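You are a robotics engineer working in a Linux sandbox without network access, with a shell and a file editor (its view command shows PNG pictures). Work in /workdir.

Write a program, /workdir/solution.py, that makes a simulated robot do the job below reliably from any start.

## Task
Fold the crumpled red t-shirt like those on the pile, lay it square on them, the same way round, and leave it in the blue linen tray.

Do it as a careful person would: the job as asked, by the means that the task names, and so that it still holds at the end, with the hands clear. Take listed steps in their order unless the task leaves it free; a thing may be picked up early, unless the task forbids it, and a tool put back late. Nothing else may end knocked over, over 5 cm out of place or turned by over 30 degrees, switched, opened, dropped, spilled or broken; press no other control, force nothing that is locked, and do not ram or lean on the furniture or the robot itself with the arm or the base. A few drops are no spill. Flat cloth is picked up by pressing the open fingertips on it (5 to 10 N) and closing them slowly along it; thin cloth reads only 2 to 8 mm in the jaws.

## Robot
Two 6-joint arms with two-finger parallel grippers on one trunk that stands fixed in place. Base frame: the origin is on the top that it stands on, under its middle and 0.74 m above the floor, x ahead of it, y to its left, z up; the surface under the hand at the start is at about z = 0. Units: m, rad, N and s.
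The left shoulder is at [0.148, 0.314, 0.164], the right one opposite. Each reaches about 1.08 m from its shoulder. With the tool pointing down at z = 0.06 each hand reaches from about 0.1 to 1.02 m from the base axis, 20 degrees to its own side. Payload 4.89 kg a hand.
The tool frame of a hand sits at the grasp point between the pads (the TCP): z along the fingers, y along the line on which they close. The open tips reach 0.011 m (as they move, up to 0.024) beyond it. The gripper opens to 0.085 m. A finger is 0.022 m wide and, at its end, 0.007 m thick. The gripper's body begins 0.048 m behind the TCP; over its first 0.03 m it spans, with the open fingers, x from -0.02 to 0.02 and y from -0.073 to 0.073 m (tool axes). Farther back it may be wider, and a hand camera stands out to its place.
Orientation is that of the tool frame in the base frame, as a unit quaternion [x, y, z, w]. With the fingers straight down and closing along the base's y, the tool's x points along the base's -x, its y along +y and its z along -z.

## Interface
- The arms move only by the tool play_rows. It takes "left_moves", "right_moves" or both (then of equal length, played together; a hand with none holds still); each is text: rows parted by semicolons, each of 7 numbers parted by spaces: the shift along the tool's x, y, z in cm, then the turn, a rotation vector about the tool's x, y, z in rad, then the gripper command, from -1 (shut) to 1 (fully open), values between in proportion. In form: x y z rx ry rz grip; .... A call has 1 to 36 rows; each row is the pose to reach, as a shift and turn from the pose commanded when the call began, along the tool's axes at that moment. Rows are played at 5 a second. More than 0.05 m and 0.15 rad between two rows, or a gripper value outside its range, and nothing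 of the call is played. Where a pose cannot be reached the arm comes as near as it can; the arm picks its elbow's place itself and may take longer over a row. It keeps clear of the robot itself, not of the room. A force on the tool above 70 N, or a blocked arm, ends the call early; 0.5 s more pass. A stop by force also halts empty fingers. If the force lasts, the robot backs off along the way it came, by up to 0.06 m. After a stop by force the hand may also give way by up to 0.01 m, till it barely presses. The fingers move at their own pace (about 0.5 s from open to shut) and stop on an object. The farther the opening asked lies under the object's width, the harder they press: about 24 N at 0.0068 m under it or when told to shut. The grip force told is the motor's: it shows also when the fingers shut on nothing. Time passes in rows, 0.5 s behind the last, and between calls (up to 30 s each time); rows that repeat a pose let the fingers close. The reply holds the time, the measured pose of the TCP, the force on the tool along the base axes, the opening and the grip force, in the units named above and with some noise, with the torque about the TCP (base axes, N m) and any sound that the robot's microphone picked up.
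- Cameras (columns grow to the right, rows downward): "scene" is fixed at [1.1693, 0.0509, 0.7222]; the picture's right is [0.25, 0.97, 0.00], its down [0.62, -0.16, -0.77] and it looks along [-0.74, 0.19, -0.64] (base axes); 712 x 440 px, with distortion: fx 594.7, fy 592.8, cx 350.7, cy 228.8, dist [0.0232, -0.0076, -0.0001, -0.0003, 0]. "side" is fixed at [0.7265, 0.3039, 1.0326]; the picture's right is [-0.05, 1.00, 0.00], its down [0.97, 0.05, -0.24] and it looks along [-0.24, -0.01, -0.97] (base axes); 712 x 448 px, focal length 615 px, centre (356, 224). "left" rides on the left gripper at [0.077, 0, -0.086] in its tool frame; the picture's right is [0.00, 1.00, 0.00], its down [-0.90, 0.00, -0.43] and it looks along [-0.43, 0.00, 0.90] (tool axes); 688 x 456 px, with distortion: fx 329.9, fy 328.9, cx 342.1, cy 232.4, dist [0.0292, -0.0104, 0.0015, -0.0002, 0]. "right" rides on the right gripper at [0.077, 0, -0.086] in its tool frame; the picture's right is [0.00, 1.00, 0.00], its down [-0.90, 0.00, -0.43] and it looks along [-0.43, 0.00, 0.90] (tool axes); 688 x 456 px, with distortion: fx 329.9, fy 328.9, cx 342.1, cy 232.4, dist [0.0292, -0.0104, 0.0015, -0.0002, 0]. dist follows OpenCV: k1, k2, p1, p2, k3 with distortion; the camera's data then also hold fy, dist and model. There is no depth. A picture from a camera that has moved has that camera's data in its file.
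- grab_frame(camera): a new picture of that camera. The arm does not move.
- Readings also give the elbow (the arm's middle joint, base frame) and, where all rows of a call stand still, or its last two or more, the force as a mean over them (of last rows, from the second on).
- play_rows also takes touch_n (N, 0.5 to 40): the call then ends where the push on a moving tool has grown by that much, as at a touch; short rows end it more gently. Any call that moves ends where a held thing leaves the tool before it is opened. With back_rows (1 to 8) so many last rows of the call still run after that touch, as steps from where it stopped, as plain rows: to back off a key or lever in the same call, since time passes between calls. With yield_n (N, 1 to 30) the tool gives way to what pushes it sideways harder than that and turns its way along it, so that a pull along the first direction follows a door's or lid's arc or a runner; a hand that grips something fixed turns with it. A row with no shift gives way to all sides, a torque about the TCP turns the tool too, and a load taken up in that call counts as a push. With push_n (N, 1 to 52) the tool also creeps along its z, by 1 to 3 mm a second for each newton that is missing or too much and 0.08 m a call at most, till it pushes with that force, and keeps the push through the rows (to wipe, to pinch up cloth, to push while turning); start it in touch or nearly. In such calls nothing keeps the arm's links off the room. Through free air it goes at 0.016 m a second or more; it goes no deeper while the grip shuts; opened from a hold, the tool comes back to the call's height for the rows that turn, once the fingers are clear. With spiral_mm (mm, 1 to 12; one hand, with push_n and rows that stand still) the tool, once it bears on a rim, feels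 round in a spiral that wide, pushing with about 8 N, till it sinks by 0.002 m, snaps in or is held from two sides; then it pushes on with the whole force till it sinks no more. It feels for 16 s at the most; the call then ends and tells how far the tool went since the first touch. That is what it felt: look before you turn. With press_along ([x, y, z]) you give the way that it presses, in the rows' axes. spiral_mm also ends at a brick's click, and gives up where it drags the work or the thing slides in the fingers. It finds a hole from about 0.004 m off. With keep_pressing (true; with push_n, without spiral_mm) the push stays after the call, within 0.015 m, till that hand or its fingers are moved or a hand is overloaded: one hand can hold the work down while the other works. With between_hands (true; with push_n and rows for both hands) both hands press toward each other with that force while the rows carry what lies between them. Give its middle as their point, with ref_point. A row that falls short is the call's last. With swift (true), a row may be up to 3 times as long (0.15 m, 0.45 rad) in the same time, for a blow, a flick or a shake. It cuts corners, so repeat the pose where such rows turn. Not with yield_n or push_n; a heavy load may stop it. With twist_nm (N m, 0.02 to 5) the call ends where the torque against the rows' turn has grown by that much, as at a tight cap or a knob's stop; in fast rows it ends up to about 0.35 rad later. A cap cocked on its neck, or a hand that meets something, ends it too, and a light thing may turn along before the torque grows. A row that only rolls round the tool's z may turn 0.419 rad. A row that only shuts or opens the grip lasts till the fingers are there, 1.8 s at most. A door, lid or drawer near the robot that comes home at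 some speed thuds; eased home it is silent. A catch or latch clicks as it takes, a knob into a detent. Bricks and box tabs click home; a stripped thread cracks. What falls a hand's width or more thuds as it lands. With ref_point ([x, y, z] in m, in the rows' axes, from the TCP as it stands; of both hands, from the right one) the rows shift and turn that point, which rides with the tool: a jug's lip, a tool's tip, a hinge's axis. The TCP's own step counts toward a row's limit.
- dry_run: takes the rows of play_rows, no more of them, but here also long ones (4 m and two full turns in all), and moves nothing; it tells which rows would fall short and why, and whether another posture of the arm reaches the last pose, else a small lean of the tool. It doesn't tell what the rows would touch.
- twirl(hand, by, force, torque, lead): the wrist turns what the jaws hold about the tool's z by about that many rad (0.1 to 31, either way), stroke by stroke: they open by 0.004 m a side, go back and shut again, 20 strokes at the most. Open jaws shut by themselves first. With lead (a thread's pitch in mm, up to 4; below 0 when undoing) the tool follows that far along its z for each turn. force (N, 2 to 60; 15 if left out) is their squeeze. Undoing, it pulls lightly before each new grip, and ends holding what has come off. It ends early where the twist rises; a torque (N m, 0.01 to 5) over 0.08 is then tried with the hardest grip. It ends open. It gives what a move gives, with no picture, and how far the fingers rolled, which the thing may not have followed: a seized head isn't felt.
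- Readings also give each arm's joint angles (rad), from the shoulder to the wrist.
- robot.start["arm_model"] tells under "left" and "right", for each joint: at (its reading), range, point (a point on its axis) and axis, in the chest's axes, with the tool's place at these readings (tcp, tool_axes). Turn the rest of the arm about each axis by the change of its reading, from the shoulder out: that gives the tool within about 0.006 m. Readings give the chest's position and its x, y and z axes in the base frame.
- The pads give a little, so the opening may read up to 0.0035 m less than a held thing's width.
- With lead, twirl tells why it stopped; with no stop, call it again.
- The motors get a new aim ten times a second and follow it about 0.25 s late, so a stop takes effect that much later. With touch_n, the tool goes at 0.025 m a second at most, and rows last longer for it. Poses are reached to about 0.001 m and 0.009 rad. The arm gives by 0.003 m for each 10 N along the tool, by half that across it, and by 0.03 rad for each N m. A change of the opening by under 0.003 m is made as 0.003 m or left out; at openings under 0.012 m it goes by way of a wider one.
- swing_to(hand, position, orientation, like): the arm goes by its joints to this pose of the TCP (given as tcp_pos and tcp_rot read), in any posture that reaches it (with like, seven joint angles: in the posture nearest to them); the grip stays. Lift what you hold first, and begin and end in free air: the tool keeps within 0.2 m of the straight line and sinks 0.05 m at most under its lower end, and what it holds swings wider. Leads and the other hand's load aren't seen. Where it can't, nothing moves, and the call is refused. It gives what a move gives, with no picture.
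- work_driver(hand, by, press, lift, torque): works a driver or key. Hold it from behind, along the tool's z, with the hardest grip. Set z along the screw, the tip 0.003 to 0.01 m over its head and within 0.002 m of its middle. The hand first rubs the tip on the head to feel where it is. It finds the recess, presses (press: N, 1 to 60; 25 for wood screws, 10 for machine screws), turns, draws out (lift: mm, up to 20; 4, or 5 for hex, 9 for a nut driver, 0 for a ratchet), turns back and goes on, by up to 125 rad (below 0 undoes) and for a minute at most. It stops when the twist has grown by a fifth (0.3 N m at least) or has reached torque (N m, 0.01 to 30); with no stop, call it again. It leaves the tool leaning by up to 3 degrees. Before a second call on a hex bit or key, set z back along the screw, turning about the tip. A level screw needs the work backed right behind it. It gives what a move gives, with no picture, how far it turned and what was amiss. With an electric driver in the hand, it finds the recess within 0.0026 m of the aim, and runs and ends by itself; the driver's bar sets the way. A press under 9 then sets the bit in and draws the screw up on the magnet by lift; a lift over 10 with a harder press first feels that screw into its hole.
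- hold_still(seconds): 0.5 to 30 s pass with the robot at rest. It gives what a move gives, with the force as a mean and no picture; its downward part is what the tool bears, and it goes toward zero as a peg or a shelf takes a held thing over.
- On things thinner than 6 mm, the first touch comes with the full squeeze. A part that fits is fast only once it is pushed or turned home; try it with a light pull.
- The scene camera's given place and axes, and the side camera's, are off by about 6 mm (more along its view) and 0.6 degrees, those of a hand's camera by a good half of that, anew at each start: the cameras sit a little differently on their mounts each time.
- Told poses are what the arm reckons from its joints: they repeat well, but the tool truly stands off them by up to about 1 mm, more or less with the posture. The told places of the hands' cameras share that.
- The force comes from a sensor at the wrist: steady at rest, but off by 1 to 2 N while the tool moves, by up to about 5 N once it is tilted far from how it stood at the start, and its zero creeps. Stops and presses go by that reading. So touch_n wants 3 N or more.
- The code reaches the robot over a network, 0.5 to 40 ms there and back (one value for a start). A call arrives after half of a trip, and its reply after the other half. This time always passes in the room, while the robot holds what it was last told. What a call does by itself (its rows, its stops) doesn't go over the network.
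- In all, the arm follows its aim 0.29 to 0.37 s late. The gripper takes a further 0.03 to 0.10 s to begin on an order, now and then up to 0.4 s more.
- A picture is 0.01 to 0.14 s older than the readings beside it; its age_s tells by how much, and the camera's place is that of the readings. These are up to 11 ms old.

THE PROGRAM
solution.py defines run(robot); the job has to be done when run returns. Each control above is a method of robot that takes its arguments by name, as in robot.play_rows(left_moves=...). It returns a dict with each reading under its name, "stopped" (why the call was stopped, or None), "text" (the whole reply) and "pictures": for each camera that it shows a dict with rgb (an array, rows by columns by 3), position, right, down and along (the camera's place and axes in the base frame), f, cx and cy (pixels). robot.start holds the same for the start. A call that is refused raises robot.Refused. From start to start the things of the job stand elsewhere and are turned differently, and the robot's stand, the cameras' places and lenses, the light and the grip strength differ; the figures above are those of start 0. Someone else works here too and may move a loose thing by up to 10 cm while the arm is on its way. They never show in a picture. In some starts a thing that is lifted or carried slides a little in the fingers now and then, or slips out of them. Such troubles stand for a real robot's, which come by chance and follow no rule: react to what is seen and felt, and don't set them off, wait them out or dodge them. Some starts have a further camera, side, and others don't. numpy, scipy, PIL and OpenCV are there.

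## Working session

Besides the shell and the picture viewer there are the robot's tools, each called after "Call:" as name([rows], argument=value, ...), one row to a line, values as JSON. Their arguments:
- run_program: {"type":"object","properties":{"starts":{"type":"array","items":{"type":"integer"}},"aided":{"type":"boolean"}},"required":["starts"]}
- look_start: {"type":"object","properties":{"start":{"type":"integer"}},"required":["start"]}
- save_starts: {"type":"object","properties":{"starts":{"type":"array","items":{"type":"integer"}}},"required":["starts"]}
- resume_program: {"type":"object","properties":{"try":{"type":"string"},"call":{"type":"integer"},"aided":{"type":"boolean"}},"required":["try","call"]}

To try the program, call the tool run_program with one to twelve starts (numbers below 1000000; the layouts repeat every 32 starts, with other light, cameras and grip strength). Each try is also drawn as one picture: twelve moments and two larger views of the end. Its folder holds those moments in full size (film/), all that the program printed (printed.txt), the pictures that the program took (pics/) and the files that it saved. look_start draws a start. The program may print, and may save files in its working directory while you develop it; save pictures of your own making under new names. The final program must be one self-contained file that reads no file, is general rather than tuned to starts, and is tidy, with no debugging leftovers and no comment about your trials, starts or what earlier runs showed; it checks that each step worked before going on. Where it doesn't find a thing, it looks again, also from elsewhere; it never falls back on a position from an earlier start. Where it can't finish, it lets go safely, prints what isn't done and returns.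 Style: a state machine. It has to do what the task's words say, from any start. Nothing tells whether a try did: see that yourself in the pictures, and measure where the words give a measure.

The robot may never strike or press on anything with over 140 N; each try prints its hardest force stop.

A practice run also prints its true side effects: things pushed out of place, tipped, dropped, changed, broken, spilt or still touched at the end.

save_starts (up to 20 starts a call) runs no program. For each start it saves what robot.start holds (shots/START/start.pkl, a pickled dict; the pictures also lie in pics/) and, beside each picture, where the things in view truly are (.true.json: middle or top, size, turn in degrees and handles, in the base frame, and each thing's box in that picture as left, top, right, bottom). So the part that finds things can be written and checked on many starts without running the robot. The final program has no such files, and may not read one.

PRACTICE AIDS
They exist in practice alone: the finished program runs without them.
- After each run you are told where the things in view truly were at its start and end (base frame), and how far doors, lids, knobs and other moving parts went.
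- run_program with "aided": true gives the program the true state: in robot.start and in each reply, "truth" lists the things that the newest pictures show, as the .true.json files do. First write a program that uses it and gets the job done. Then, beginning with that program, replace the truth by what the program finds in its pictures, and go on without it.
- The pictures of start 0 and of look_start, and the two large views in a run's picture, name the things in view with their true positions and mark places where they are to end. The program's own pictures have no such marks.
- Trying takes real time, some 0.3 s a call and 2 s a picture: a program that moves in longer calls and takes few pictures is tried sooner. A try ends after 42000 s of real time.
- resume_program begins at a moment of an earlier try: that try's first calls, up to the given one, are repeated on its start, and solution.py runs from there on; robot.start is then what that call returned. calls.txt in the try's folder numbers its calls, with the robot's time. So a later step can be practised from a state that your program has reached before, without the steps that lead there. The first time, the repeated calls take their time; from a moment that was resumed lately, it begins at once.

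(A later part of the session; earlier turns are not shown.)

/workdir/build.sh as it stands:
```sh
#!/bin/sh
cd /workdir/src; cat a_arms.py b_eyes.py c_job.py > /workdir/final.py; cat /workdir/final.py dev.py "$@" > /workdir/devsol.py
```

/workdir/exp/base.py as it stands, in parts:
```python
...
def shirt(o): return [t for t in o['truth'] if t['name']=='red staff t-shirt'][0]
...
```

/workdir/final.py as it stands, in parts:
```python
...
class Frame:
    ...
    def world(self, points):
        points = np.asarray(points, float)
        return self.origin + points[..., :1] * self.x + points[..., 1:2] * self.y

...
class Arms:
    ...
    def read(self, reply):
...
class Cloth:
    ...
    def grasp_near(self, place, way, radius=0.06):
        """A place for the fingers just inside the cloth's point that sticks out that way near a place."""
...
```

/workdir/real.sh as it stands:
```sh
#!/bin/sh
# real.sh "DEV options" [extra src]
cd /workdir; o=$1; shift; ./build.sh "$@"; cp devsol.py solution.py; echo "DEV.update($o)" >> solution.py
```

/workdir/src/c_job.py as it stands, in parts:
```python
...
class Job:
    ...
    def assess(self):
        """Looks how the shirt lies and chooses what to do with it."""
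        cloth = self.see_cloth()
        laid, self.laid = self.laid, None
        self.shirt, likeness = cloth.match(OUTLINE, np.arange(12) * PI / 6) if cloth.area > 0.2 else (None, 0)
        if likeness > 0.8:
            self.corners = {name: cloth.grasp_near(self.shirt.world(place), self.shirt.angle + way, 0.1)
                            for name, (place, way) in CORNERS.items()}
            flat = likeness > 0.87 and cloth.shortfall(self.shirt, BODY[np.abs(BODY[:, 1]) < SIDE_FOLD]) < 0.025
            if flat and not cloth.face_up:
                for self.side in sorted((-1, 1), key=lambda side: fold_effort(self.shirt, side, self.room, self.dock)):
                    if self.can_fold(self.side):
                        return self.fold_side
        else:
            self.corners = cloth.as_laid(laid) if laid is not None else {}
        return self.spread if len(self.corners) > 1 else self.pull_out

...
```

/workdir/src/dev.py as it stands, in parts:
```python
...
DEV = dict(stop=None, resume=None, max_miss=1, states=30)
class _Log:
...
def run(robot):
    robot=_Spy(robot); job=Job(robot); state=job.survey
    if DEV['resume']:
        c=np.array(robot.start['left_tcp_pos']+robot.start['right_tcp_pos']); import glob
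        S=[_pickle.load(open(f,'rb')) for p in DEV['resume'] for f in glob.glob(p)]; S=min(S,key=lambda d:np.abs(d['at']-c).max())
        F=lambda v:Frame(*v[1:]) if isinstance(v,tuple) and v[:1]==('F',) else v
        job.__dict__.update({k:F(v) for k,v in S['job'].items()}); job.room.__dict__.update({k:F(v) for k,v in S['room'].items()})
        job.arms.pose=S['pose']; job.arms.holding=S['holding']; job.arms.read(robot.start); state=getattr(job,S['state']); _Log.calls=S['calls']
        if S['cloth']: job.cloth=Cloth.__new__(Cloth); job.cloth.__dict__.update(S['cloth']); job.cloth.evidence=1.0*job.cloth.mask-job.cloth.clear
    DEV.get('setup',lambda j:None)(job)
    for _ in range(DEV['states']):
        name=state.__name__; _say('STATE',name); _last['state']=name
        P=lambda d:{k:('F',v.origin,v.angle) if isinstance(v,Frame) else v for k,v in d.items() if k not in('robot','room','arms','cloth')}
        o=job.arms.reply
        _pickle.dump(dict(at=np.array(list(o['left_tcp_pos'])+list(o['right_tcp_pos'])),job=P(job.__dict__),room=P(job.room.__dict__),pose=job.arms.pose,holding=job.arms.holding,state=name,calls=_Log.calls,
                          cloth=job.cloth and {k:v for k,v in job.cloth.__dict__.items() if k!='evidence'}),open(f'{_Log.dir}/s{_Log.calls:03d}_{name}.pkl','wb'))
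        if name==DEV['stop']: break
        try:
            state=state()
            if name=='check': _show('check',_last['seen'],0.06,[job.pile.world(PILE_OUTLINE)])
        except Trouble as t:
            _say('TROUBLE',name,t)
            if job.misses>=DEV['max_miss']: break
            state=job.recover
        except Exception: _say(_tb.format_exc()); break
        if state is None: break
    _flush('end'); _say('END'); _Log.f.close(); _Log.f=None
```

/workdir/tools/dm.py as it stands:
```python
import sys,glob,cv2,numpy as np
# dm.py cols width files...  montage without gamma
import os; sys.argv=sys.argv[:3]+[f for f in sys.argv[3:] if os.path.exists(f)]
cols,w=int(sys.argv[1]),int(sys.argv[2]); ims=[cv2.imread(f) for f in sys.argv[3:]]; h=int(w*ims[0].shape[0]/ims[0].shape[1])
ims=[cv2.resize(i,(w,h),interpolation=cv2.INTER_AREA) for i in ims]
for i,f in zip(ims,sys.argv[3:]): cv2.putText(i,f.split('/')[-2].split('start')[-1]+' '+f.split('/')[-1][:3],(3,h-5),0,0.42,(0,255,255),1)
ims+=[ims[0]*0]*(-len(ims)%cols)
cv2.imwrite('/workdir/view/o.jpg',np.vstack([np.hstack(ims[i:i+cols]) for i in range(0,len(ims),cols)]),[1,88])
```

View /workdir/view/o.jpg

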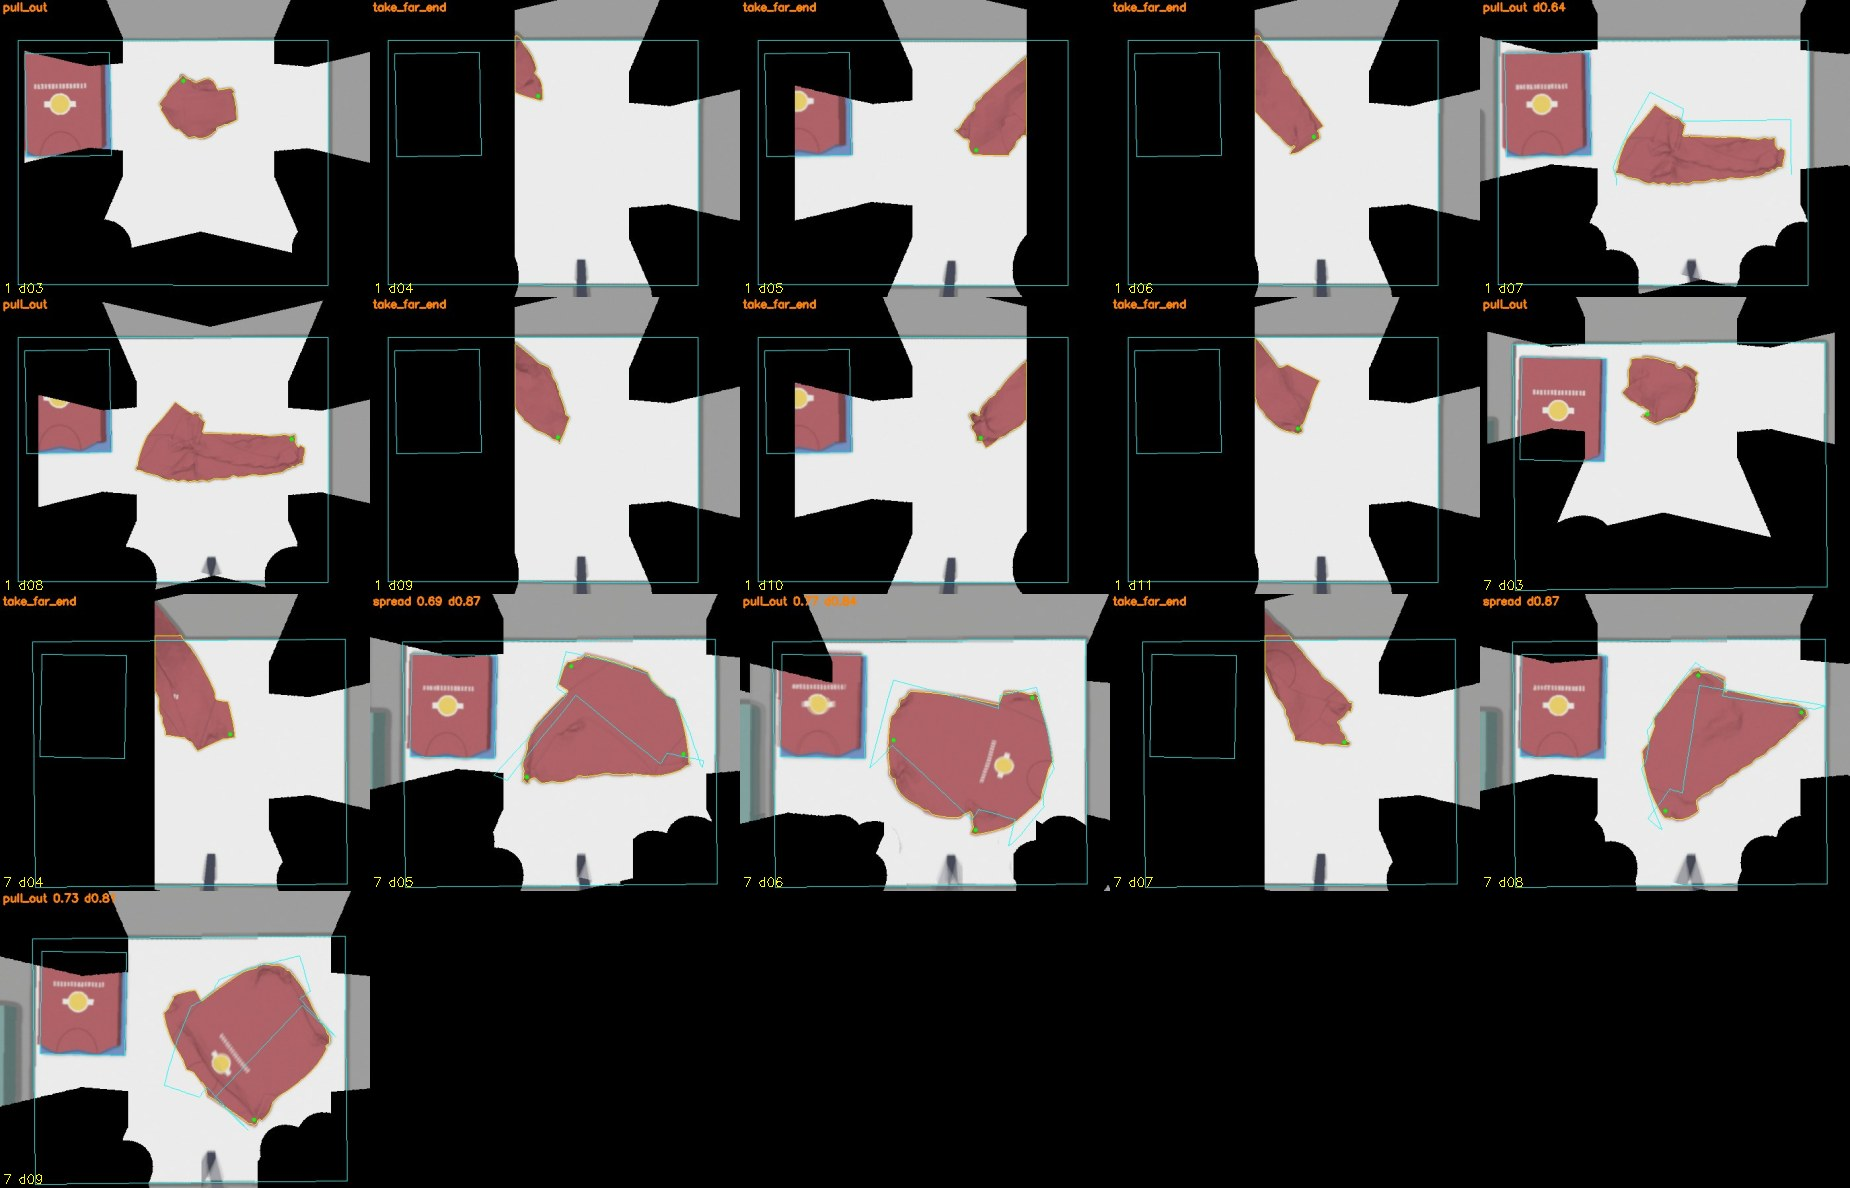

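```bash
cd /workdir; python3 - <<'E'
p='src/c_job.py'; s=open(p).read()
s=s.replace('''        if likeness > 0.8:
            self.corners = {name: cloth.grasp_near(self.shirt.world(place), self.shirt.angle + way, 0.1)''','''        if likeness > (0.8 if laid is None or self.holds[-1] == "diagonal" else 0.7):
            self.corners = {name: cloth.grasp_near(self.shirt.world(place), self.shirt.angle + way, 0.12)''')
open(p,'w').write(s)
p='src/dev.py'; s=open(p).read()
s=s.replace("if name==DEV['stop']: break","if name==DEV['stop'] or _Log.clock>DEV.get('tmax',1e9) and name in('pull_out','trail','spread','recover'): break")
open(p,'w').write(s)
E
./real.sh "max_miss=1,states=26,film=1,tmax=165"
```

```text
(no output)
```

Call:
run_program(starts=[22,1,0,7], aided=true)

```text
start 22: the program ran to its end; ended at 209 s after 97 calls; force stops 0; side effects: none; picture: runs/008_start22/film.png
truly, at the start (base frame, m): blue linen tray inside top [0.608, 0.384, 0.004], turned 92.0 degrees; red staff t-shirt middle [0.64, -0.015, 0.039], its own corners (two of the hem, then the upper outer ends) [[0.769, -0.045, 0.002], [0.688, -0.029, 0.002], [0.646, 0.054, 0.001], [0.732, -0.127, 0.001]], the middle of its top edge [0.519, -0.018, 0.002], 14% lying open; folded staff t-shirt middle [0.609, 0.38, 0.033], turned 93.0 degrees; folded staff t-shirt middle [0.602, 0.382, 0.013], turned 91.0 degrees; blue linen tray middle [0.608, 0.384, 0.005], turned 92.0 degrees; burger press plunger middle [0.49, 0.72, 0.302], slid to -0.0 (shut 0.0, open 0.085)
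truly, at the end (base frame, m): blue linen tray inside top [0.611, 0.373, 0.004], turned 90.0 degrees; red staff t-shirt middle [0.722, 0.357, 0.059], its own corners (two of the hem, then the upper outer ends) [[0.506, 0.306, 0.045], [0.501, 0.445, 0.058], [0.8, 0.261, 0.039], [0.62, 0.382, 0.044]], the middle of its top edge [0.679, 0.268, 0.065], 29% lying open; burger press plunger middle [0.49, 0.72, 0.302], slid to -0.0 (shut 0.0, open 0.085); salad spinner lid middle [0.205, 0.755, 0.255], turned to -0.0 degrees (shut 0.0, open 105.0)
truly, parts that move: burger press plunger slides from 0 (shut) to 85 (open) mm: -0 at the start, -0 to -0 on the way, -0 at the end; salad spinner basket turns from 0 (shut) to 360 (open) degrees: -0 at the start, -0 to -0 on the way, -0 at the end; salad spinner lid turns from 0 (shut) to 105 (open) degrees: -0 at the start, -0 to -0 on the way, -0 at the end

start 1: the program ran to its end; ended at 204 s after 98 calls; force stops 0; side effects: none; picture: runs/008_start1/film.png
truly, at the start (base frame, m): blue linen tray inside top [0.578, 0.546, 0.004], turned 90.0 degrees; red staff t-shirt middle [0.572, 0.05, 0.039], its own corners (two of the hem, then the upper outer ends) [[0.695, 0.002, 0.002], [0.617, 0.029, 0.002], [0.587, 0.117, 0.001], [0.648, -0.074, 0.001]], the middle of its top edge [0.451, 0.063, 0.002], 14% lying open; burger press plunger middle [0.44, 0.87, 0.302], slid to -0.0 (shut 0.0, open 0.085); folded staff t-shirt middle [0.58, 0.543, 0.033], turned 91.0 degrees; folded staff t-shirt middle [0.572, 0.546, 0.013], turned 90.0 degrees; blue linen tray middle [0.578, 0.546, 0.005], turned 90.0 degrees
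truly, at the end (base frame, m): blue linen tray inside top [0.578, 0.546, 0.004], turned 90.0 degrees; red staff t-shirt middle [0.476, -0.154, 0.01], its own corners (two of the hem, then the upper outer ends) [[0.33, -0.191, 0.062], [0.65, -0.248, 0.016], [0.759, -0.271, 0.001], [0.496, -0.21, 0.019]], the middle of its top edge [0.393, -0.326, 0.002], 40% lying open; folded staff t-shirt middle [0.58, 0.543, 0.033], turned 91.0 degrees; folded staff t-shirt middle [0.572, 0.546, 0.013], turned 90.0 degrees; blue linen tray middle [0.578, 0.546, 0.005], turned 90.0 degrees; burger press plunger middle [0.44, 0.87, 0.302], slid to -0.0 (shut 0.0, open 0.085); mince ball middle [0.465, 1.039, 0.153], turned 90.0 degrees; fork drawer middle [0.63, 1.053, -0.004], slid to 0.0 (shut 0.0, open 0.352); side plate middle [0.445, 1.065, 0.134], turned 90.0 degrees
truly, parts that move: burger press plunger slides from 0 (shut) to 85 (open) mm: -0 at the start, -0 to -0 on the way, -0 at the end; fork drawer slides from 0 (shut) to 352 (open) mm: 0 at the start, 0 to 0 on the way, 0 at the end; towel drawer slides from 0 (shut) to 352 (open) mm: 0 at the start, 0 to 0 on the way, 0 at the end

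start 0: the program ran to its end; ended at 182 s after 88 calls; force stops 0; side effects: none; picture: runs/008_start0/film.png
truly, at the start (base frame, m): blue linen tray inside top [0.546, 0.483, 0.004], turned 86.0 degrees; red staff t-shirt middle [0.56, 0.015, 0.039], its own corners (two of the hem, then the upper outer ends) [[0.689, -0.015, 0.002], [0.608, 0.001, 0.002], [0.565, 0.084, 0.001], [0.653, -0.097, 0.001]], the middle of its top edge [0.439, 0.011, 0.002], 14% lying open; burger press plunger middle [0.44, 0.82, 0.302], slid to -0.0 (shut 0.0, open 0.085); folded staff t-shirt middle [0.548, 0.479, 0.033], turned 87.0 degrees; folded staff t-shirt middle [0.54, 0.488, 0.013], turned 85.0 degrees; blue linen tray middle [0.546, 0.483, 0.005], turned 86.0 degrees; salad spinner lid middle [0.155, 0.855, 0.255], turned to -0.0 degrees (shut 0.0, open 105.0); salad spinner basket middle [0.15, 0.855, 0.169], turned to -0.0 degrees (shut 0.0, open 360.0)
truly, at the end (base frame, m): blue linen tray inside top [0.546, 0.483, 0.004], turned 86.0 degrees; red staff t-shirt middle [0.432, -0.075, 0.005], its own corners (two of the hem, then the upper outer ends) [[0.308, 0.311, 0.013], [0.739, 0.169, 0.002], [0.757, -0.242, 0.003], [0.075, -0.194, 0.014]], the middle of its top edge [0.403, -0.337, 0.002], 86% lying open
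truly, parts that move: burger press plunger slides from 0 (shut) to 85 (open) mm: -0 at the start, -0 to -0 on the way, -0 at the end; salad spinner lid turns from 0 (shut) to 105 (open) degrees: -0 at the start, -0 to -0 on the way, -0 at the end; salad spinner basket turns from 0 (shut) to 360 (open) degrees: -0 at the start, -0 to -0 on the way, -0 at the end

start 7: the program ran to its end; ended at 267 s after 125 calls; force stops 0; side effects: none; picture: runs/008_start7/film.png
truly, at the start (base frame, m): blue linen tray inside top [0.55, 0.488, 0.004], turned 88.0 degrees; red staff t-shirt middle [0.637, 0.125, 0.039], its own corners (two of the hem, then the upper outer ends) [[0.757, 0.069, 0.002], [0.681, 0.102, 0.002], [0.657, 0.192, 0.001], [0.704, -0.003, 0.001]], the middle of its top edge [0.518, 0.147, 0.002], 14% lying open; folded staff t-shirt middle [0.552, 0.485, 0.033], turned 89.0 degrees; folded staff t-shirt middle [0.544, 0.491, 0.013], turned 87.0 degrees; blue linen tray middle [0.55, 0.488, 0.005], turned 88.0 degrees; burger press plunger middle [0.44, 0.82, 0.302], slid to -0.0 (shut 0.0, open 0.085)
truly, at the end (base frame, m): blue linen tray inside top [0.549, 0.479, 0.004], turned 88.0 degrees; red staff t-shirt middle [0.568, 0.483, 0.056], its own corners (two of the hem, then the upper outer ends) [[0.506, 0.508, 0.056], [0.456, 0.642, 0.037], [0.496, 0.431, 0.055], [0.479, 0.546, 0.047]], the middle of its top edge [0.37, 0.511, 0.045], 31% lying open; burger press plunger middle [0.44, 0.82, 0.302], slid to -0.0 (shut 0.0, open 0.085)
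truly, parts that move: burger press plunger slides from 0 (shut) to 85 (open) mm: -0 at the start, -0 to -0 on the way, -0 at the end; towel drawer slides from 0 (shut) to 352 (open) mm: 0 at the start, 0 to 0 on the way, 0 at the end
```

```bash
cd /workdir; cat > tools/st.sh <<'E'
#!/bin/sh
for d in "$@"; do echo "== $d"; grep "STATE\|TROUBLE\|Trace\|Error" $d/log.txt | sed 's/.* t= *\([0-9]*\)\.[0-9] #\([0-9]*\) STATE \(.*\)/\3(\1,#\2)/; s/.*TROUBLE \(.*\)/[\1]/' | tr '\n' ' '; echo; done
E
chmod +x tools/st.sh; tools/st.sh runs/008_*; rm -f view/o.jpg; python3 tools/dm.py 4 470 runs/008_start22/d0[5-9]*.jpg runs/008_start22/d1*.jpg runs/008_start7/d0[5-9]*.jpg runs/008_start7/d1*.jpg; ls runs/008_start22/d* runs/008_start7/d* | sed 's/.*\///' | tr '\n' ' '
```

```text
== runs/008_start0
survey(0,#0) make_room(4,#5) assess(4,#5) pull_out(8,#8) trail(19,#15) take_far_end(26,#17) lay_open(42,#27) assess(51,#30) pull_out(54,#33) trail(64,#40) take_far_end(71,#42) lay_open(89,#52) assess(99,#55) spread(103,#58) assess(134,#67) spread(138,#70) [spread stopped in row 3 (left hand): the held thing left the tool; the commanded pose is now the measured one] recover(146,#72) make_room(147,#73) assess(147,#73) spread(151,#76) assess(179,#85) spread(182,#88) 
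== runs/008_start1
survey(0,#0) make_room(4,#5) assess(4,#5) pull_out(8,#8) trail(21,#15) take_far_end(29,#17) trail(47,#27) take_far_end(54,#29) lay_open(74,#39) assess(83,#42) spread(86,#45) assess(114,#54) fold_side(119,#57) fold_across(139,#62) measure(155,#70) fetch_tray(157,#73) [fetch_tray the tray does not go where it is pushed] recover(204,#98) 
== runs/008_start22
survey(0,#0) make_room(4,#5) assess(4,#5) pull_out(8,#8) trail(22,#15) take_far_end(30,#17) lay_open(47,#27) assess(56,#30) spread(60,#33) assess(86,#42) spread(89,#45) assess(113,#54) fold_side(116,#57) fold_across(136,#62) measure(158,#70) fetch_tray(161,#73) drape(173,#80) check(193,#87) finish(196,#89) 
== runs/008_start7
survey(0,#0) make_room(4,#5) assess(4,#5) pull_out(8,#8) trail(22,#15) take_far_end(29,#17) lay_open(48,#27) assess(57,#30) pull_out(60,#33) trail(70,#37) take_far_end(77,#39) lay_open(93,#49) assess(101,#52) spread(104,#55) assess(133,#64) spread(136,#67) assess(165,#76) fold_side(168,#79) fold_across(186,#84) measure(203,#92) fetch_tray(205,#95) drape(228,#107) check(248,#114) finish(251,#116) [finish the tray is not in sight] recover(267,#125) 
d01_pile.jpg d02_table.jpg d03_pull_out.jpg d04_take_far_end.jpg d05_spread.jpg d06_spread.jpg d07_fold_side.jpg d08_fold_across.jpg d09_pile.jpg d10_drape.jpg d11_check.jpg d01_pile.jpg d02_table.jpg d03_pull_out.jpg d04_take_far_end.jpg d05_pull_out.jpg d06_take_far_end.jpg d07_spread.jpg d08_spread.jpg d09_fold_side.jpg d10_fold_across.jpg d11_pile.jpg d12_drape.jpg d13_check.jpg 
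```

View /workdir/view/o.jpg

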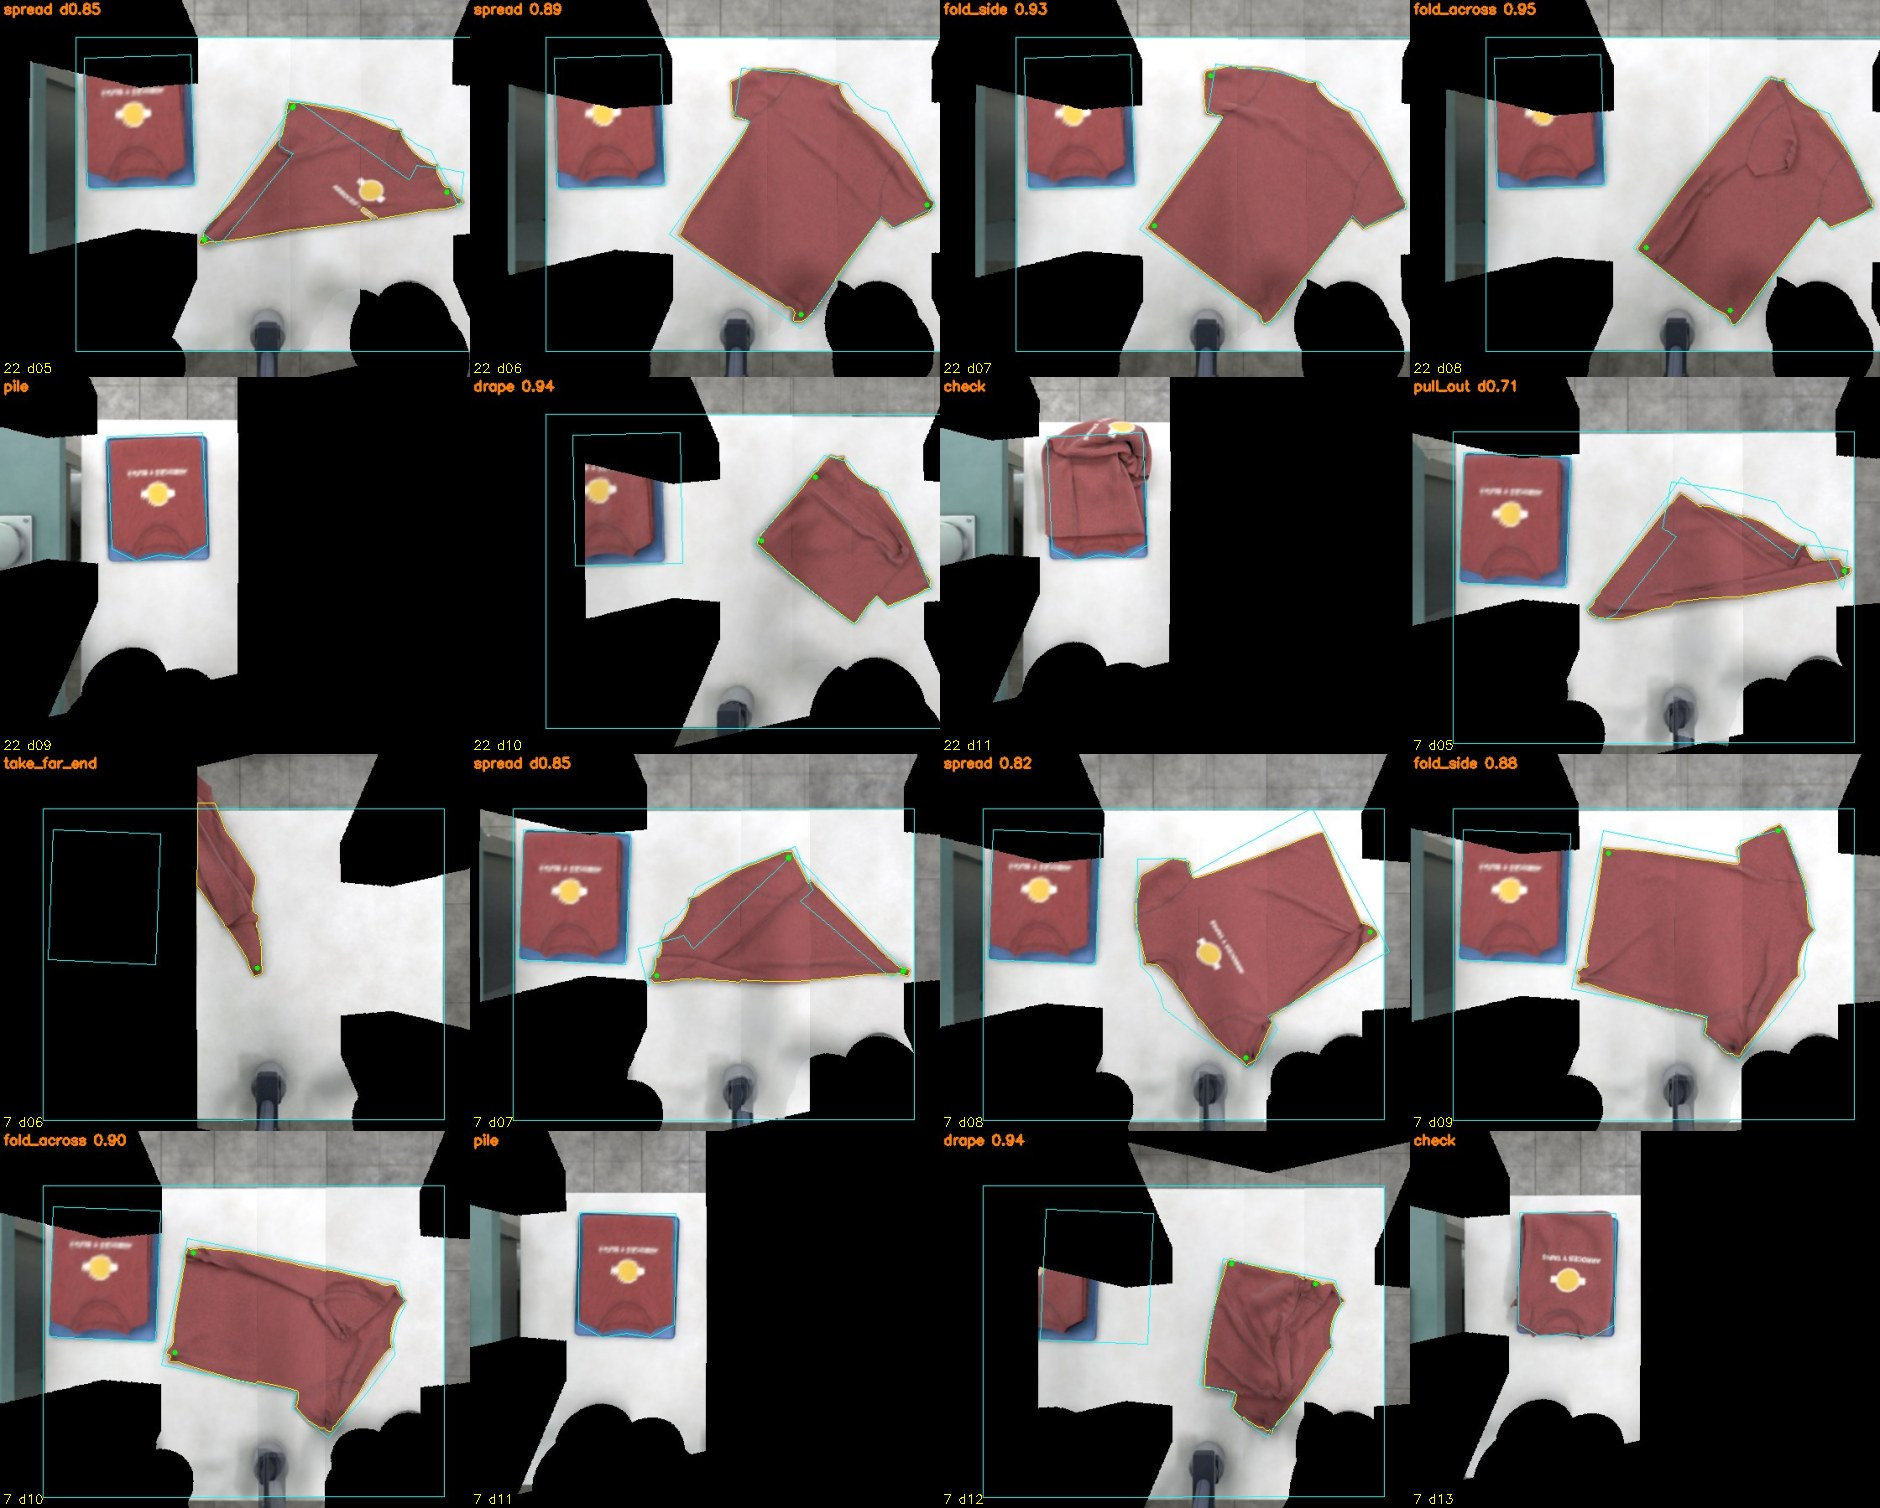

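```bash
cd /workdir; sed -n '/STATE fold_side/,$p' runs/008_start22/log.txt | cut -c8-215; rm -f view/o.jpg; python3 tools/dm.py 3 620 runs/008_start22/c0[6-9]*.jpg
```

```text
t=116.3 #57 STATE fold_side
t=125.7 #58   play  | [0.299, 0.161, 0.025] F[0.2, 0.2, 1.1] g0.0428 | [0.747, -0.007, 0.026] F[0.0, 0.3, 0.9] g0.0428
t=132.0 #59   play push_n | [0.3, 0.161, 0.026] F[0.4, -0.5, 3.1] g0.0036 | [0.747, -0.007, 0.027] F[0.0, 1.0, 6.6] g0.0053
t=134.7 #60   play  | [0.215, 0.052, 0.031] F[0.4, 0.5, 1.0] g0.0036 | [0.503, -0.335, 0.033] F[-0.2, 0.6, 1.9] g0.0053
t=136.8 #62   play  | [0.214, 0.052, 0.142] F[0.1, 0.4, -0.8] g0.0428 | [0.503, -0.334, 0.143] F[-0.2, 0.2, -0.6] g0.0423
t=136.8 #62 STATE fold_across
t=139.5 #63   play  | [0.418, 0.033, 0.579] F[0.5, -0.5, 0.2] g0.0852 | [0.418, -0.421, 0.578] F[-0.5, 0.2, -0.4] g0.0852
t=139.5 #64     truth open 0.74 neck [0.678, -0.36, 0.002] own [[0.003, -0.17, 0.008], [0.2, 0.059, 0.015], [0.515, -0.334, 0.017], [0.377, -0.579, 0.011]] top 0.027
t=139.5 #65   cloth area 0.254 hidden 0.0000 up False at [0.373, -0.23]
t=139.5 #65   match (0.146,0.022,322.2) iou 0.950
t=139.5 #65   edge from [0.55, -0.065] way (1, 0): 0.103
t=139.5 #65   edge from [0.55, 0.065] way (1, 0): 0.109
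t=139.5 #65   edge from [0.05, 0.0] way (0, 1): 0.135
t=139.5 #65   edge from [0.12, 0.115] way (-1, 0): 0.118
t=139.5 #65   edge from [0.12, -0.2] way (-1, 0): 0.110
t=145.5 #66   play  | [0.236, 0.096, 0.026] F[-0.5, 1.0, 4.8] g0.0432 | [0.051, -0.148, 0.026] F[-1.3, -1.0, 5.4] g0.0432
t=151.8 #67   play push_n | [0.237, 0.095, 0.028] F[0.2, -0.1, 6.9] g0.0077 | [0.052, -0.147, 0.028] F[0.4, -0.5, 2.8] g0.0036
t=155.3 #68   play  | [0.653, -0.223, 0.037] F[-1.4, 0.3, 5.0] g0.008 | [0.456, -0.465, 0.037] F[-0.2, 0.5, -0.5] g0.0036
t=158.4 #70   play  | [0.653, -0.223, 0.144] F[0.2, 0.3, -0.9] g0.0428 | [0.456, -0.464, 0.147] F[0.0, -0.4, -1.3] g0.0423
t=158.4 #70 STATE measure
t=161.0 #71   play  | [0.482, -0.064, 0.45] F[0.0, -0.4, 0.1] g0.0852 | [0.486, -0.436, 0.448] F[-0.5, 0.0, -1.1] g0.0852
t=161.0 #72     truth open 0.42 neck [0.675, -0.359, 0.002] own [[0.471, -0.488, 0.03], [0.651, -0.293, 0.01], [0.512, -0.328, 0.015], [0.37, -0.57, 0.011]] top 0.041
t=161.0 #73   cloth area 0.143 hidden 0.0000 up False at [0.478, -0.319]
t=161.0 #73   match (0.147,0.033,321.4) iou 0.943
t=161.0 #73   edge from [0.55, -0.065] way (1, 0): 0.106
t=161.0 #73   edge from [0.55, 0.065] way (1, 0): 0.113
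t=161.0 #73   edge from [0.45, 0.1] way (-1, 0): 0.141
t=161.0 #73   edge from [0.45, -0.1] way (-1, 0): 0.147
t=161.0 #73   edge from [0.578, 0.0] way (0, 1): 0.136
t=161.0 #73   edge from [0.347, 0.0] way (0, 1): 0.145
t=161.0 #73 STATE fetch_tray
t=163.7 #74   play  | [0.609, 0.439, 0.518] F[0.0, -0.2, 0.2] g0.0852 | [0.406, -0.42, 0.444] F[-0.5, 0.1, -1.5] g0.0852
t=163.7 #75   tray (0.608,0.384,181.7) seen 1.00
t=165.8 #76   play  | [0.621, 0.542, 0.085] F[-0.3, 1.3, -0.4] g0.0852 | [0.406, -0.42, 0.444] F[-0.3, 0.0, -1.5] g0.0852
t=169.3 #77   play touch_n | [0.623, 0.558, 0.016] F[-0.6, 0.1, 0.0] g0.0852 | [0.406, -0.42, 0.444] F[-0.3, 0.0, -1.5] g0.0852
t=171.6 #78   play  | [0.625, 0.476, 0.2] F[-0.6, 1.4, -1.5] g0.0852 | [0.406, -0.42, 0.444] F[-0.5, 0.3, -1.5] g0.0852
t=173.2 #79   play  | [0.61, 0.38, 0.52] F[-0.1, -0.5, -0.5] g0.0852 | [0.407, -0.42, 0.445] F[-0.1, 0.2, -1.4] g0.0852
t=173.2 #80   tray (0.608,0.329,1.1) seen 1.00
t=173.2 #80   pile (0.615,0.329,2.5)
t=173.2 #80 STATE drape
t=177.6 #81   play  | [0.484, -0.065, 0.032] F[0.2, 0.0, 1.4] g0.0423 | [0.676, -0.23, 0.031] F[-0.3, 0.0, 3.2] g0.0428
t=179.7 #82   play push_n | [0.484, -0.066, 0.03] F[0.0, 1.1, 6.2] g0.0044 | [0.676, -0.23, 0.033] F[-2.2, -0.6, 8.1] g0.0044
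t=188.4 #83   play  | [0.778, 0.279, 0.269] F[-0.5, -0.4, -0.5] g0.0041 | [0.515, 0.262, 0.266] F[-0.2, 0.2, 0.8] g0.0036
t=191.6 #85   play  | [0.772, 0.46, 0.088] F[-1.1, -1.1, 1.0] g0.0041 | [0.505, 0.442, 0.084] F[0.2, 0.1, 0.8] g0.0036
t=193.5 #87   play  | [0.772, 0.46, 0.197] F[-0.2, 0.2, -0.7] g0.0432 | [0.505, 0.443, 0.194] F[-0.6, 0.3, 0.8] g0.0428
t=193.5 #87 STATE check
t=196.3 #88   play  | [0.615, 0.384, 0.5] F[-0.2, 0.4, 0.1] g0.0852 | [0.396, -0.419, 0.448] F[-0.4, 0.4, -0.5] g0.0848
t=196.3 #89     truth open 0.29 neck [0.68, 0.228, 0.065] own [[0.506, 0.261, 0.045], [0.496, 0.4, 0.058], [0.8, 0.224, 0.04], [0.618, 0.341, 0.044]] top 0.129
t=196.3 #89 STATE finish
t=197.4 #90   play  | [0.608, 0.386, 0.519] F[-0.1, -0.1, -0.4] g0.0852 | [0.4, -0.42, 0.446] F[-0.2, 0.1, -0.1] g0.0848
t=197.4 #91   tray (0.608,0.327,0.0) seen 1.00
t=199.5 #92   play  | [0.609, 0.138, 0.086] F[-0.2, -0.2, -0.5] g0.0852 | [0.401, -0.42, 0.446] F[-0.2, 0.3, -0.3] g0.0848
t=203.1 #93   play touch_n | [0.609, 0.146, 0.014] F[0.0, 0.4, -0.1] g0.0852 | [0.399, -0.42, 0.446] F[-0.2, 0.1, -0.3] g0.0848
t=205.3 #94   play  | [0.608, 0.163, 0.201] F[-0.4, 1.0, -0.9] g0.0852 | [0.4, -0.419, 0.446] F[-0.1, 0.2, -0.6] g0.0848
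t=206.9 #95   play  | [0.61, 0.44, 0.518] F[0.1, -1.2, -0.4] g0.0852 | [0.4, -0.42, 0.447] F[-0.2, 0.4, 0.2] g0.0852
t=206.9 #96     truth open 0.29 neck [0.679, 0.268, 0.065] own [[0.506, 0.306, 0.045], [0.501, 0.445, 0.058], [0.8, 0.261, 0.039], [0.62, 0.382, 0.044]] top 0.128
t=206.9 #96   tray (0.610,0.370,-1.1) seen 1.00
t=209.2 #97   play  | [0.407, 0.42, 0.446] F[0.4, -0.3, -0.5] g0.0852 | [0.4, -0.42, 0.446] F[0.0, -0.3, -0.5] g0.0848
t=209.2 #97 END
```

View /workdir/view/o.jpg

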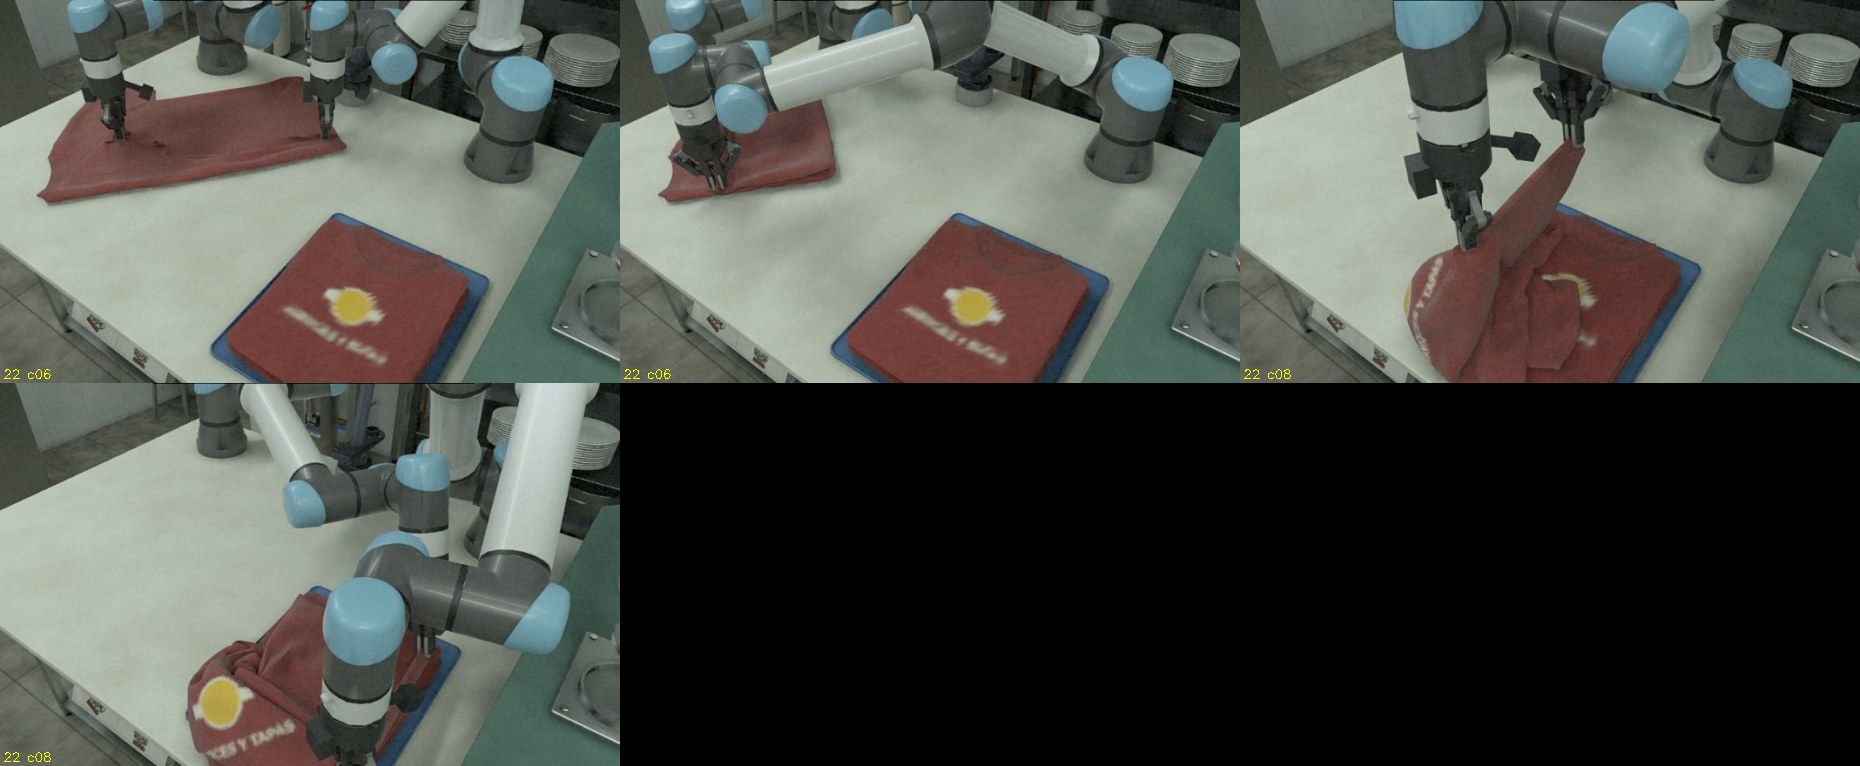

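```bash
cd /workdir; sed -n '/STATE fold_side/,$p' runs/008_start7/log.txt | cut -c8-205 | grep -v "edge from\|cloth area"; rm -f view/o.jpg; python3 tools/dm.py 3 620 runs/008_start7/c0[89]*.jpg runs/008_start7/c1*.jpg $(ls runs/008_start7/pics/*_left.png | tail -5 | head -2)
```

```text
t=168.7 #79 STATE fold_side
t=175.3 #80   play  | [0.677, 0.209, 0.025] F[-1.1, 0.5, 4.2] g0.0423 | [0.745, -0.296, 0.026] F[-0.8, -0.8, 0.7] g0.0432
t=181.7 #81   play push_n | [0.677, 0.208, 0.027] F[-0.3, -0.7, 6.8] g0.0053 | [0.746, -0.296, 0.026] F[-0.2, 0.7, 6.2] g0.0036
t=184.3 #82   play  | [0.61, 0.225, 0.032] F[0.6, -0.2, 3.0] g0.0048 | [0.355, -0.219, 0.031] F[0.5, -0.3, 2.3] g0.0036
t=186.2 #84   play  | [0.61, 0.224, 0.142] F[-0.4, -0.2, 0.1] g0.0428 | [0.355, -0.22, 0.141] F[0.2, -0.2, -0.5] g0.0423
t=186.2 #84 STATE fold_across
t=187.9 #85   play  | [0.44, 0.155, 0.58] F[0.1, 0.2, 0.0] g0.0852 | [0.44, -0.296, 0.578] F[-0.8, 0.3, -0.4] g0.0852
t=187.9 #86     truth open 0.71 neck [0.399, -0.372, 0.002] own [[0.29, 0.298, 0.013], [0.616, 0.224, 0.011], [0.354, -0.234, 0.026], [0.097, -0.193, 0.03]] top 0.036
t=187.9 #87   match (0.513,0.269,258.5) iou 0.899
t=191.7 #88   play  | [0.61, 0.222, 0.028] F[-2.1, 0.5, 9.6] g0.0432 | [0.312, 0.276, 0.025] F[-1.4, -0.8, 3.4] g0.0432
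t=198.0 #89   play push_n | [0.611, 0.221, 0.03] F[-0.2, -0.7, 7.1] g0.0071 | [0.313, 0.276, 0.027] F[-0.9, 0.3, 6.2] g0.0068
t=201.4 #90   play  | [0.506, -0.298, 0.038] F[0.1, 0.9, 3.3] g0.0041 | [0.214, -0.222, 0.038] F[-0.7, 0.4, 1.6] g0.006
t=203.3 #92   play  | [0.507, -0.298, 0.147] F[0.0, 0.1, -0.7] g0.0432 | [0.214, -0.222, 0.147] F[-1.2, -0.6, -0.1] g0.0432
t=203.3 #92 STATE measure
t=205.4 #93   play  | [0.336, -0.008, 0.449] F[0.0, 0.0, 0.2] g0.0852 | [0.337, -0.381, 0.449] F[-0.1, 0.6, -0.3] g0.0852
t=205.4 #94     truth open 0.41 neck [0.4, -0.368, 0.002] own [[0.191, -0.199, 0.028], [0.514, -0.297, 0.032], [0.35, -0.228, 0.019], [0.096, -0.189, 0.03]] top 0.049
t=205.4 #95   match (0.511,0.279,259.0) iou 0.939
t=205.4 #95 STATE fetch_tray
t=207.9 #96   play  | [0.547, 0.544, 0.52] F[-0.1, -0.1, 0.7] g0.0852 | [0.407, -0.419, 0.445] F[-0.9, 0.3, -0.2] g0.0852
t=207.9 #97   tray (0.547,0.488,177.7) seen 1.00
t=210.0 #98   play  | [0.573, 0.646, 0.086] F[-0.5, -0.7, 0.4] g0.0852 | [0.407, -0.42, 0.445] F[-1.0, 0.4, 0.1] g0.0852
t=213.5 #99   play touch_n | [0.574, 0.659, 0.024] F[-0.6, -0.3, -0.1] g0.0852 | [0.407, -0.42, 0.445] F[-1.1, 0.2, 0.3] g0.0852 STOP stopped in row 4 (left hand): the force on the tool changed by a
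t=214.9 #100   play  | [0.572, 0.618, 0.137] F[-0.7, -0.2, -0.6] g0.0852 | [0.407, -0.42, 0.445] F[-1.5, 0.0, 0.5] g0.0852
t=216.4 #101   play  | [0.549, 0.544, 0.519] F[0.2, 0.2, 0.8] g0.0852 | [0.407, -0.42, 0.445] F[-1.1, 0.1, -0.1] g0.0852
t=216.4 #102   tray (0.546,0.485,177.8) seen 1.00
t=218.5 #103   play  | [0.572, 0.638, 0.084] F[-0.6, -0.4, 0.4] g0.0852 | [0.407, -0.42, 0.445] F[-1.0, 0.2, 0.1] g0.0852
t=222.0 #104   play touch_n | [0.573, 0.658, 0.015] F[-0.5, -0.5, 0.1] g0.0852 | [0.407, -0.42, 0.445] F[-1.0, 0.4, 0.0] g0.0852
t=226.1 #105   play  | [0.566, 0.478, 0.2] F[0.0, -0.3, -0.9] g0.0852 | [0.407, -0.42, 0.445] F[-0.7, 0.5, -0.1] g0.0852
t=228.5 #106   play  | [0.537, 0.383, 0.518] F[0.2, 0.2, 0.2] g0.0852 | [0.407, -0.42, 0.445] F[-0.5, 0.1, 0.0] g0.0852
t=228.5 #107   tray (0.540,0.331,177.8) seen 1.00
t=228.5 #107   pile (0.543,0.331,359.4)
t=228.5 #107 STATE drape
t=232.2 #108   play  | [0.577, -0.071, 0.032] F[-1.6, 0.0, 4.1] g0.0428 | [0.518, -0.319, 0.03] F[-0.4, -0.5, 0.3] g0.0428
t=234.1 #109   play push_n | [0.578, -0.071, 0.033] F[-0.5, 0.3, 7.7] g0.0036 | [0.518, -0.319, 0.028] F[0.2, -0.3, 8.4] g0.0036
t=242.8 #110   play  | [0.701, 0.275, 0.264] F[-1.0, 0.1, -0.5] g0.0036 | [0.434, 0.271, 0.263] F[0.0, -0.4, -0.8] g0.0036
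t=246.0 #112   play  | [0.702, 0.454, 0.087] F[-1.0, -1.0, 1.4] g0.0036 | [0.438, 0.451, 0.085] F[-0.6, -1.0, -0.5] g0.0036
t=248.8 #114   play  | [0.703, 0.456, 0.197] F[-0.8, 0.4, -0.5] g0.0423 | [0.437, 0.451, 0.194] F[-0.3, -0.2, -1.3] g0.0428
t=248.8 #114 STATE check
t=251.5 #115   play  | [0.543, 0.388, 0.5] F[0.2, 0.2, 0.5] g0.0852 | [0.402, -0.419, 0.448] F[-0.5, -0.1, 0.2] g0.0852
t=251.5 #116     truth open 0.31 neck [0.365, 0.364, 0.045] own [[0.5, 0.363, 0.056], [0.45, 0.496, 0.037], [0.491, 0.286, 0.055], [0.473, 0.401, 0.047]] top 0.084
t=251.5 #116 STATE finish
t=252.4 #117   play  | [0.54, 0.387, 0.518] F[0.0, 0.3, 0.2] g0.0852 | [0.401, -0.42, 0.446] F[-0.4, -0.1, 0.1] g0.0852
t=252.4 #118   tray (0.569,0.159,91.1) seen 0.68
t=254.6 #119   play  | [0.57, 0.217, 0.6] F[0.3, 0.1, 0.2] g0.0852 | [0.399, -0.42, 0.446] F[-0.6, -0.2, 0.0] g0.0852
t=254.6 #120   tray (0.543,0.329,177.8) seen 0.98
t=257.8 #121   play  | [0.536, 0.14, 0.085] F[-0.6, 0.2, 0.0] g0.0852 | [0.399, -0.42, 0.446] F[-0.5, -0.6, 0.3] g0.0852
t=261.3 #122   play touch_n | [0.537, 0.148, 0.014] F[-0.4, 0.2, 0.5] g0.0852 | [0.399, -0.42, 0.446] F[-0.3, -0.3, 0.2] g0.0852
t=264.7 #123   play  | [0.54, 0.267, 0.201] F[-0.2, 0.3, -0.7] g0.0852 | [0.399, -0.42, 0.446] F[-0.5, -0.4, 0.0] g0.0852
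t=267.1 #124   play  | [0.55, 0.543, 0.519] F[0.1, 0.0, 0.2] g0.0852 | [0.4, -0.42, 0.446] F[-0.5, -0.4, 0.0] g0.0852
t=267.1 #125     truth open 0.31 neck [0.37, 0.511, 0.045] own [[0.506, 0.508, 0.056], [0.456, 0.642, 0.037], [0.496, 0.431, 0.055], [0.479, 0.546, 0.047]] top 0.084
t=267.1 #125 TROUBLE finish the tray is not in sight
t=267.1 #125 STATE recover
t=267.1 #125 END
```

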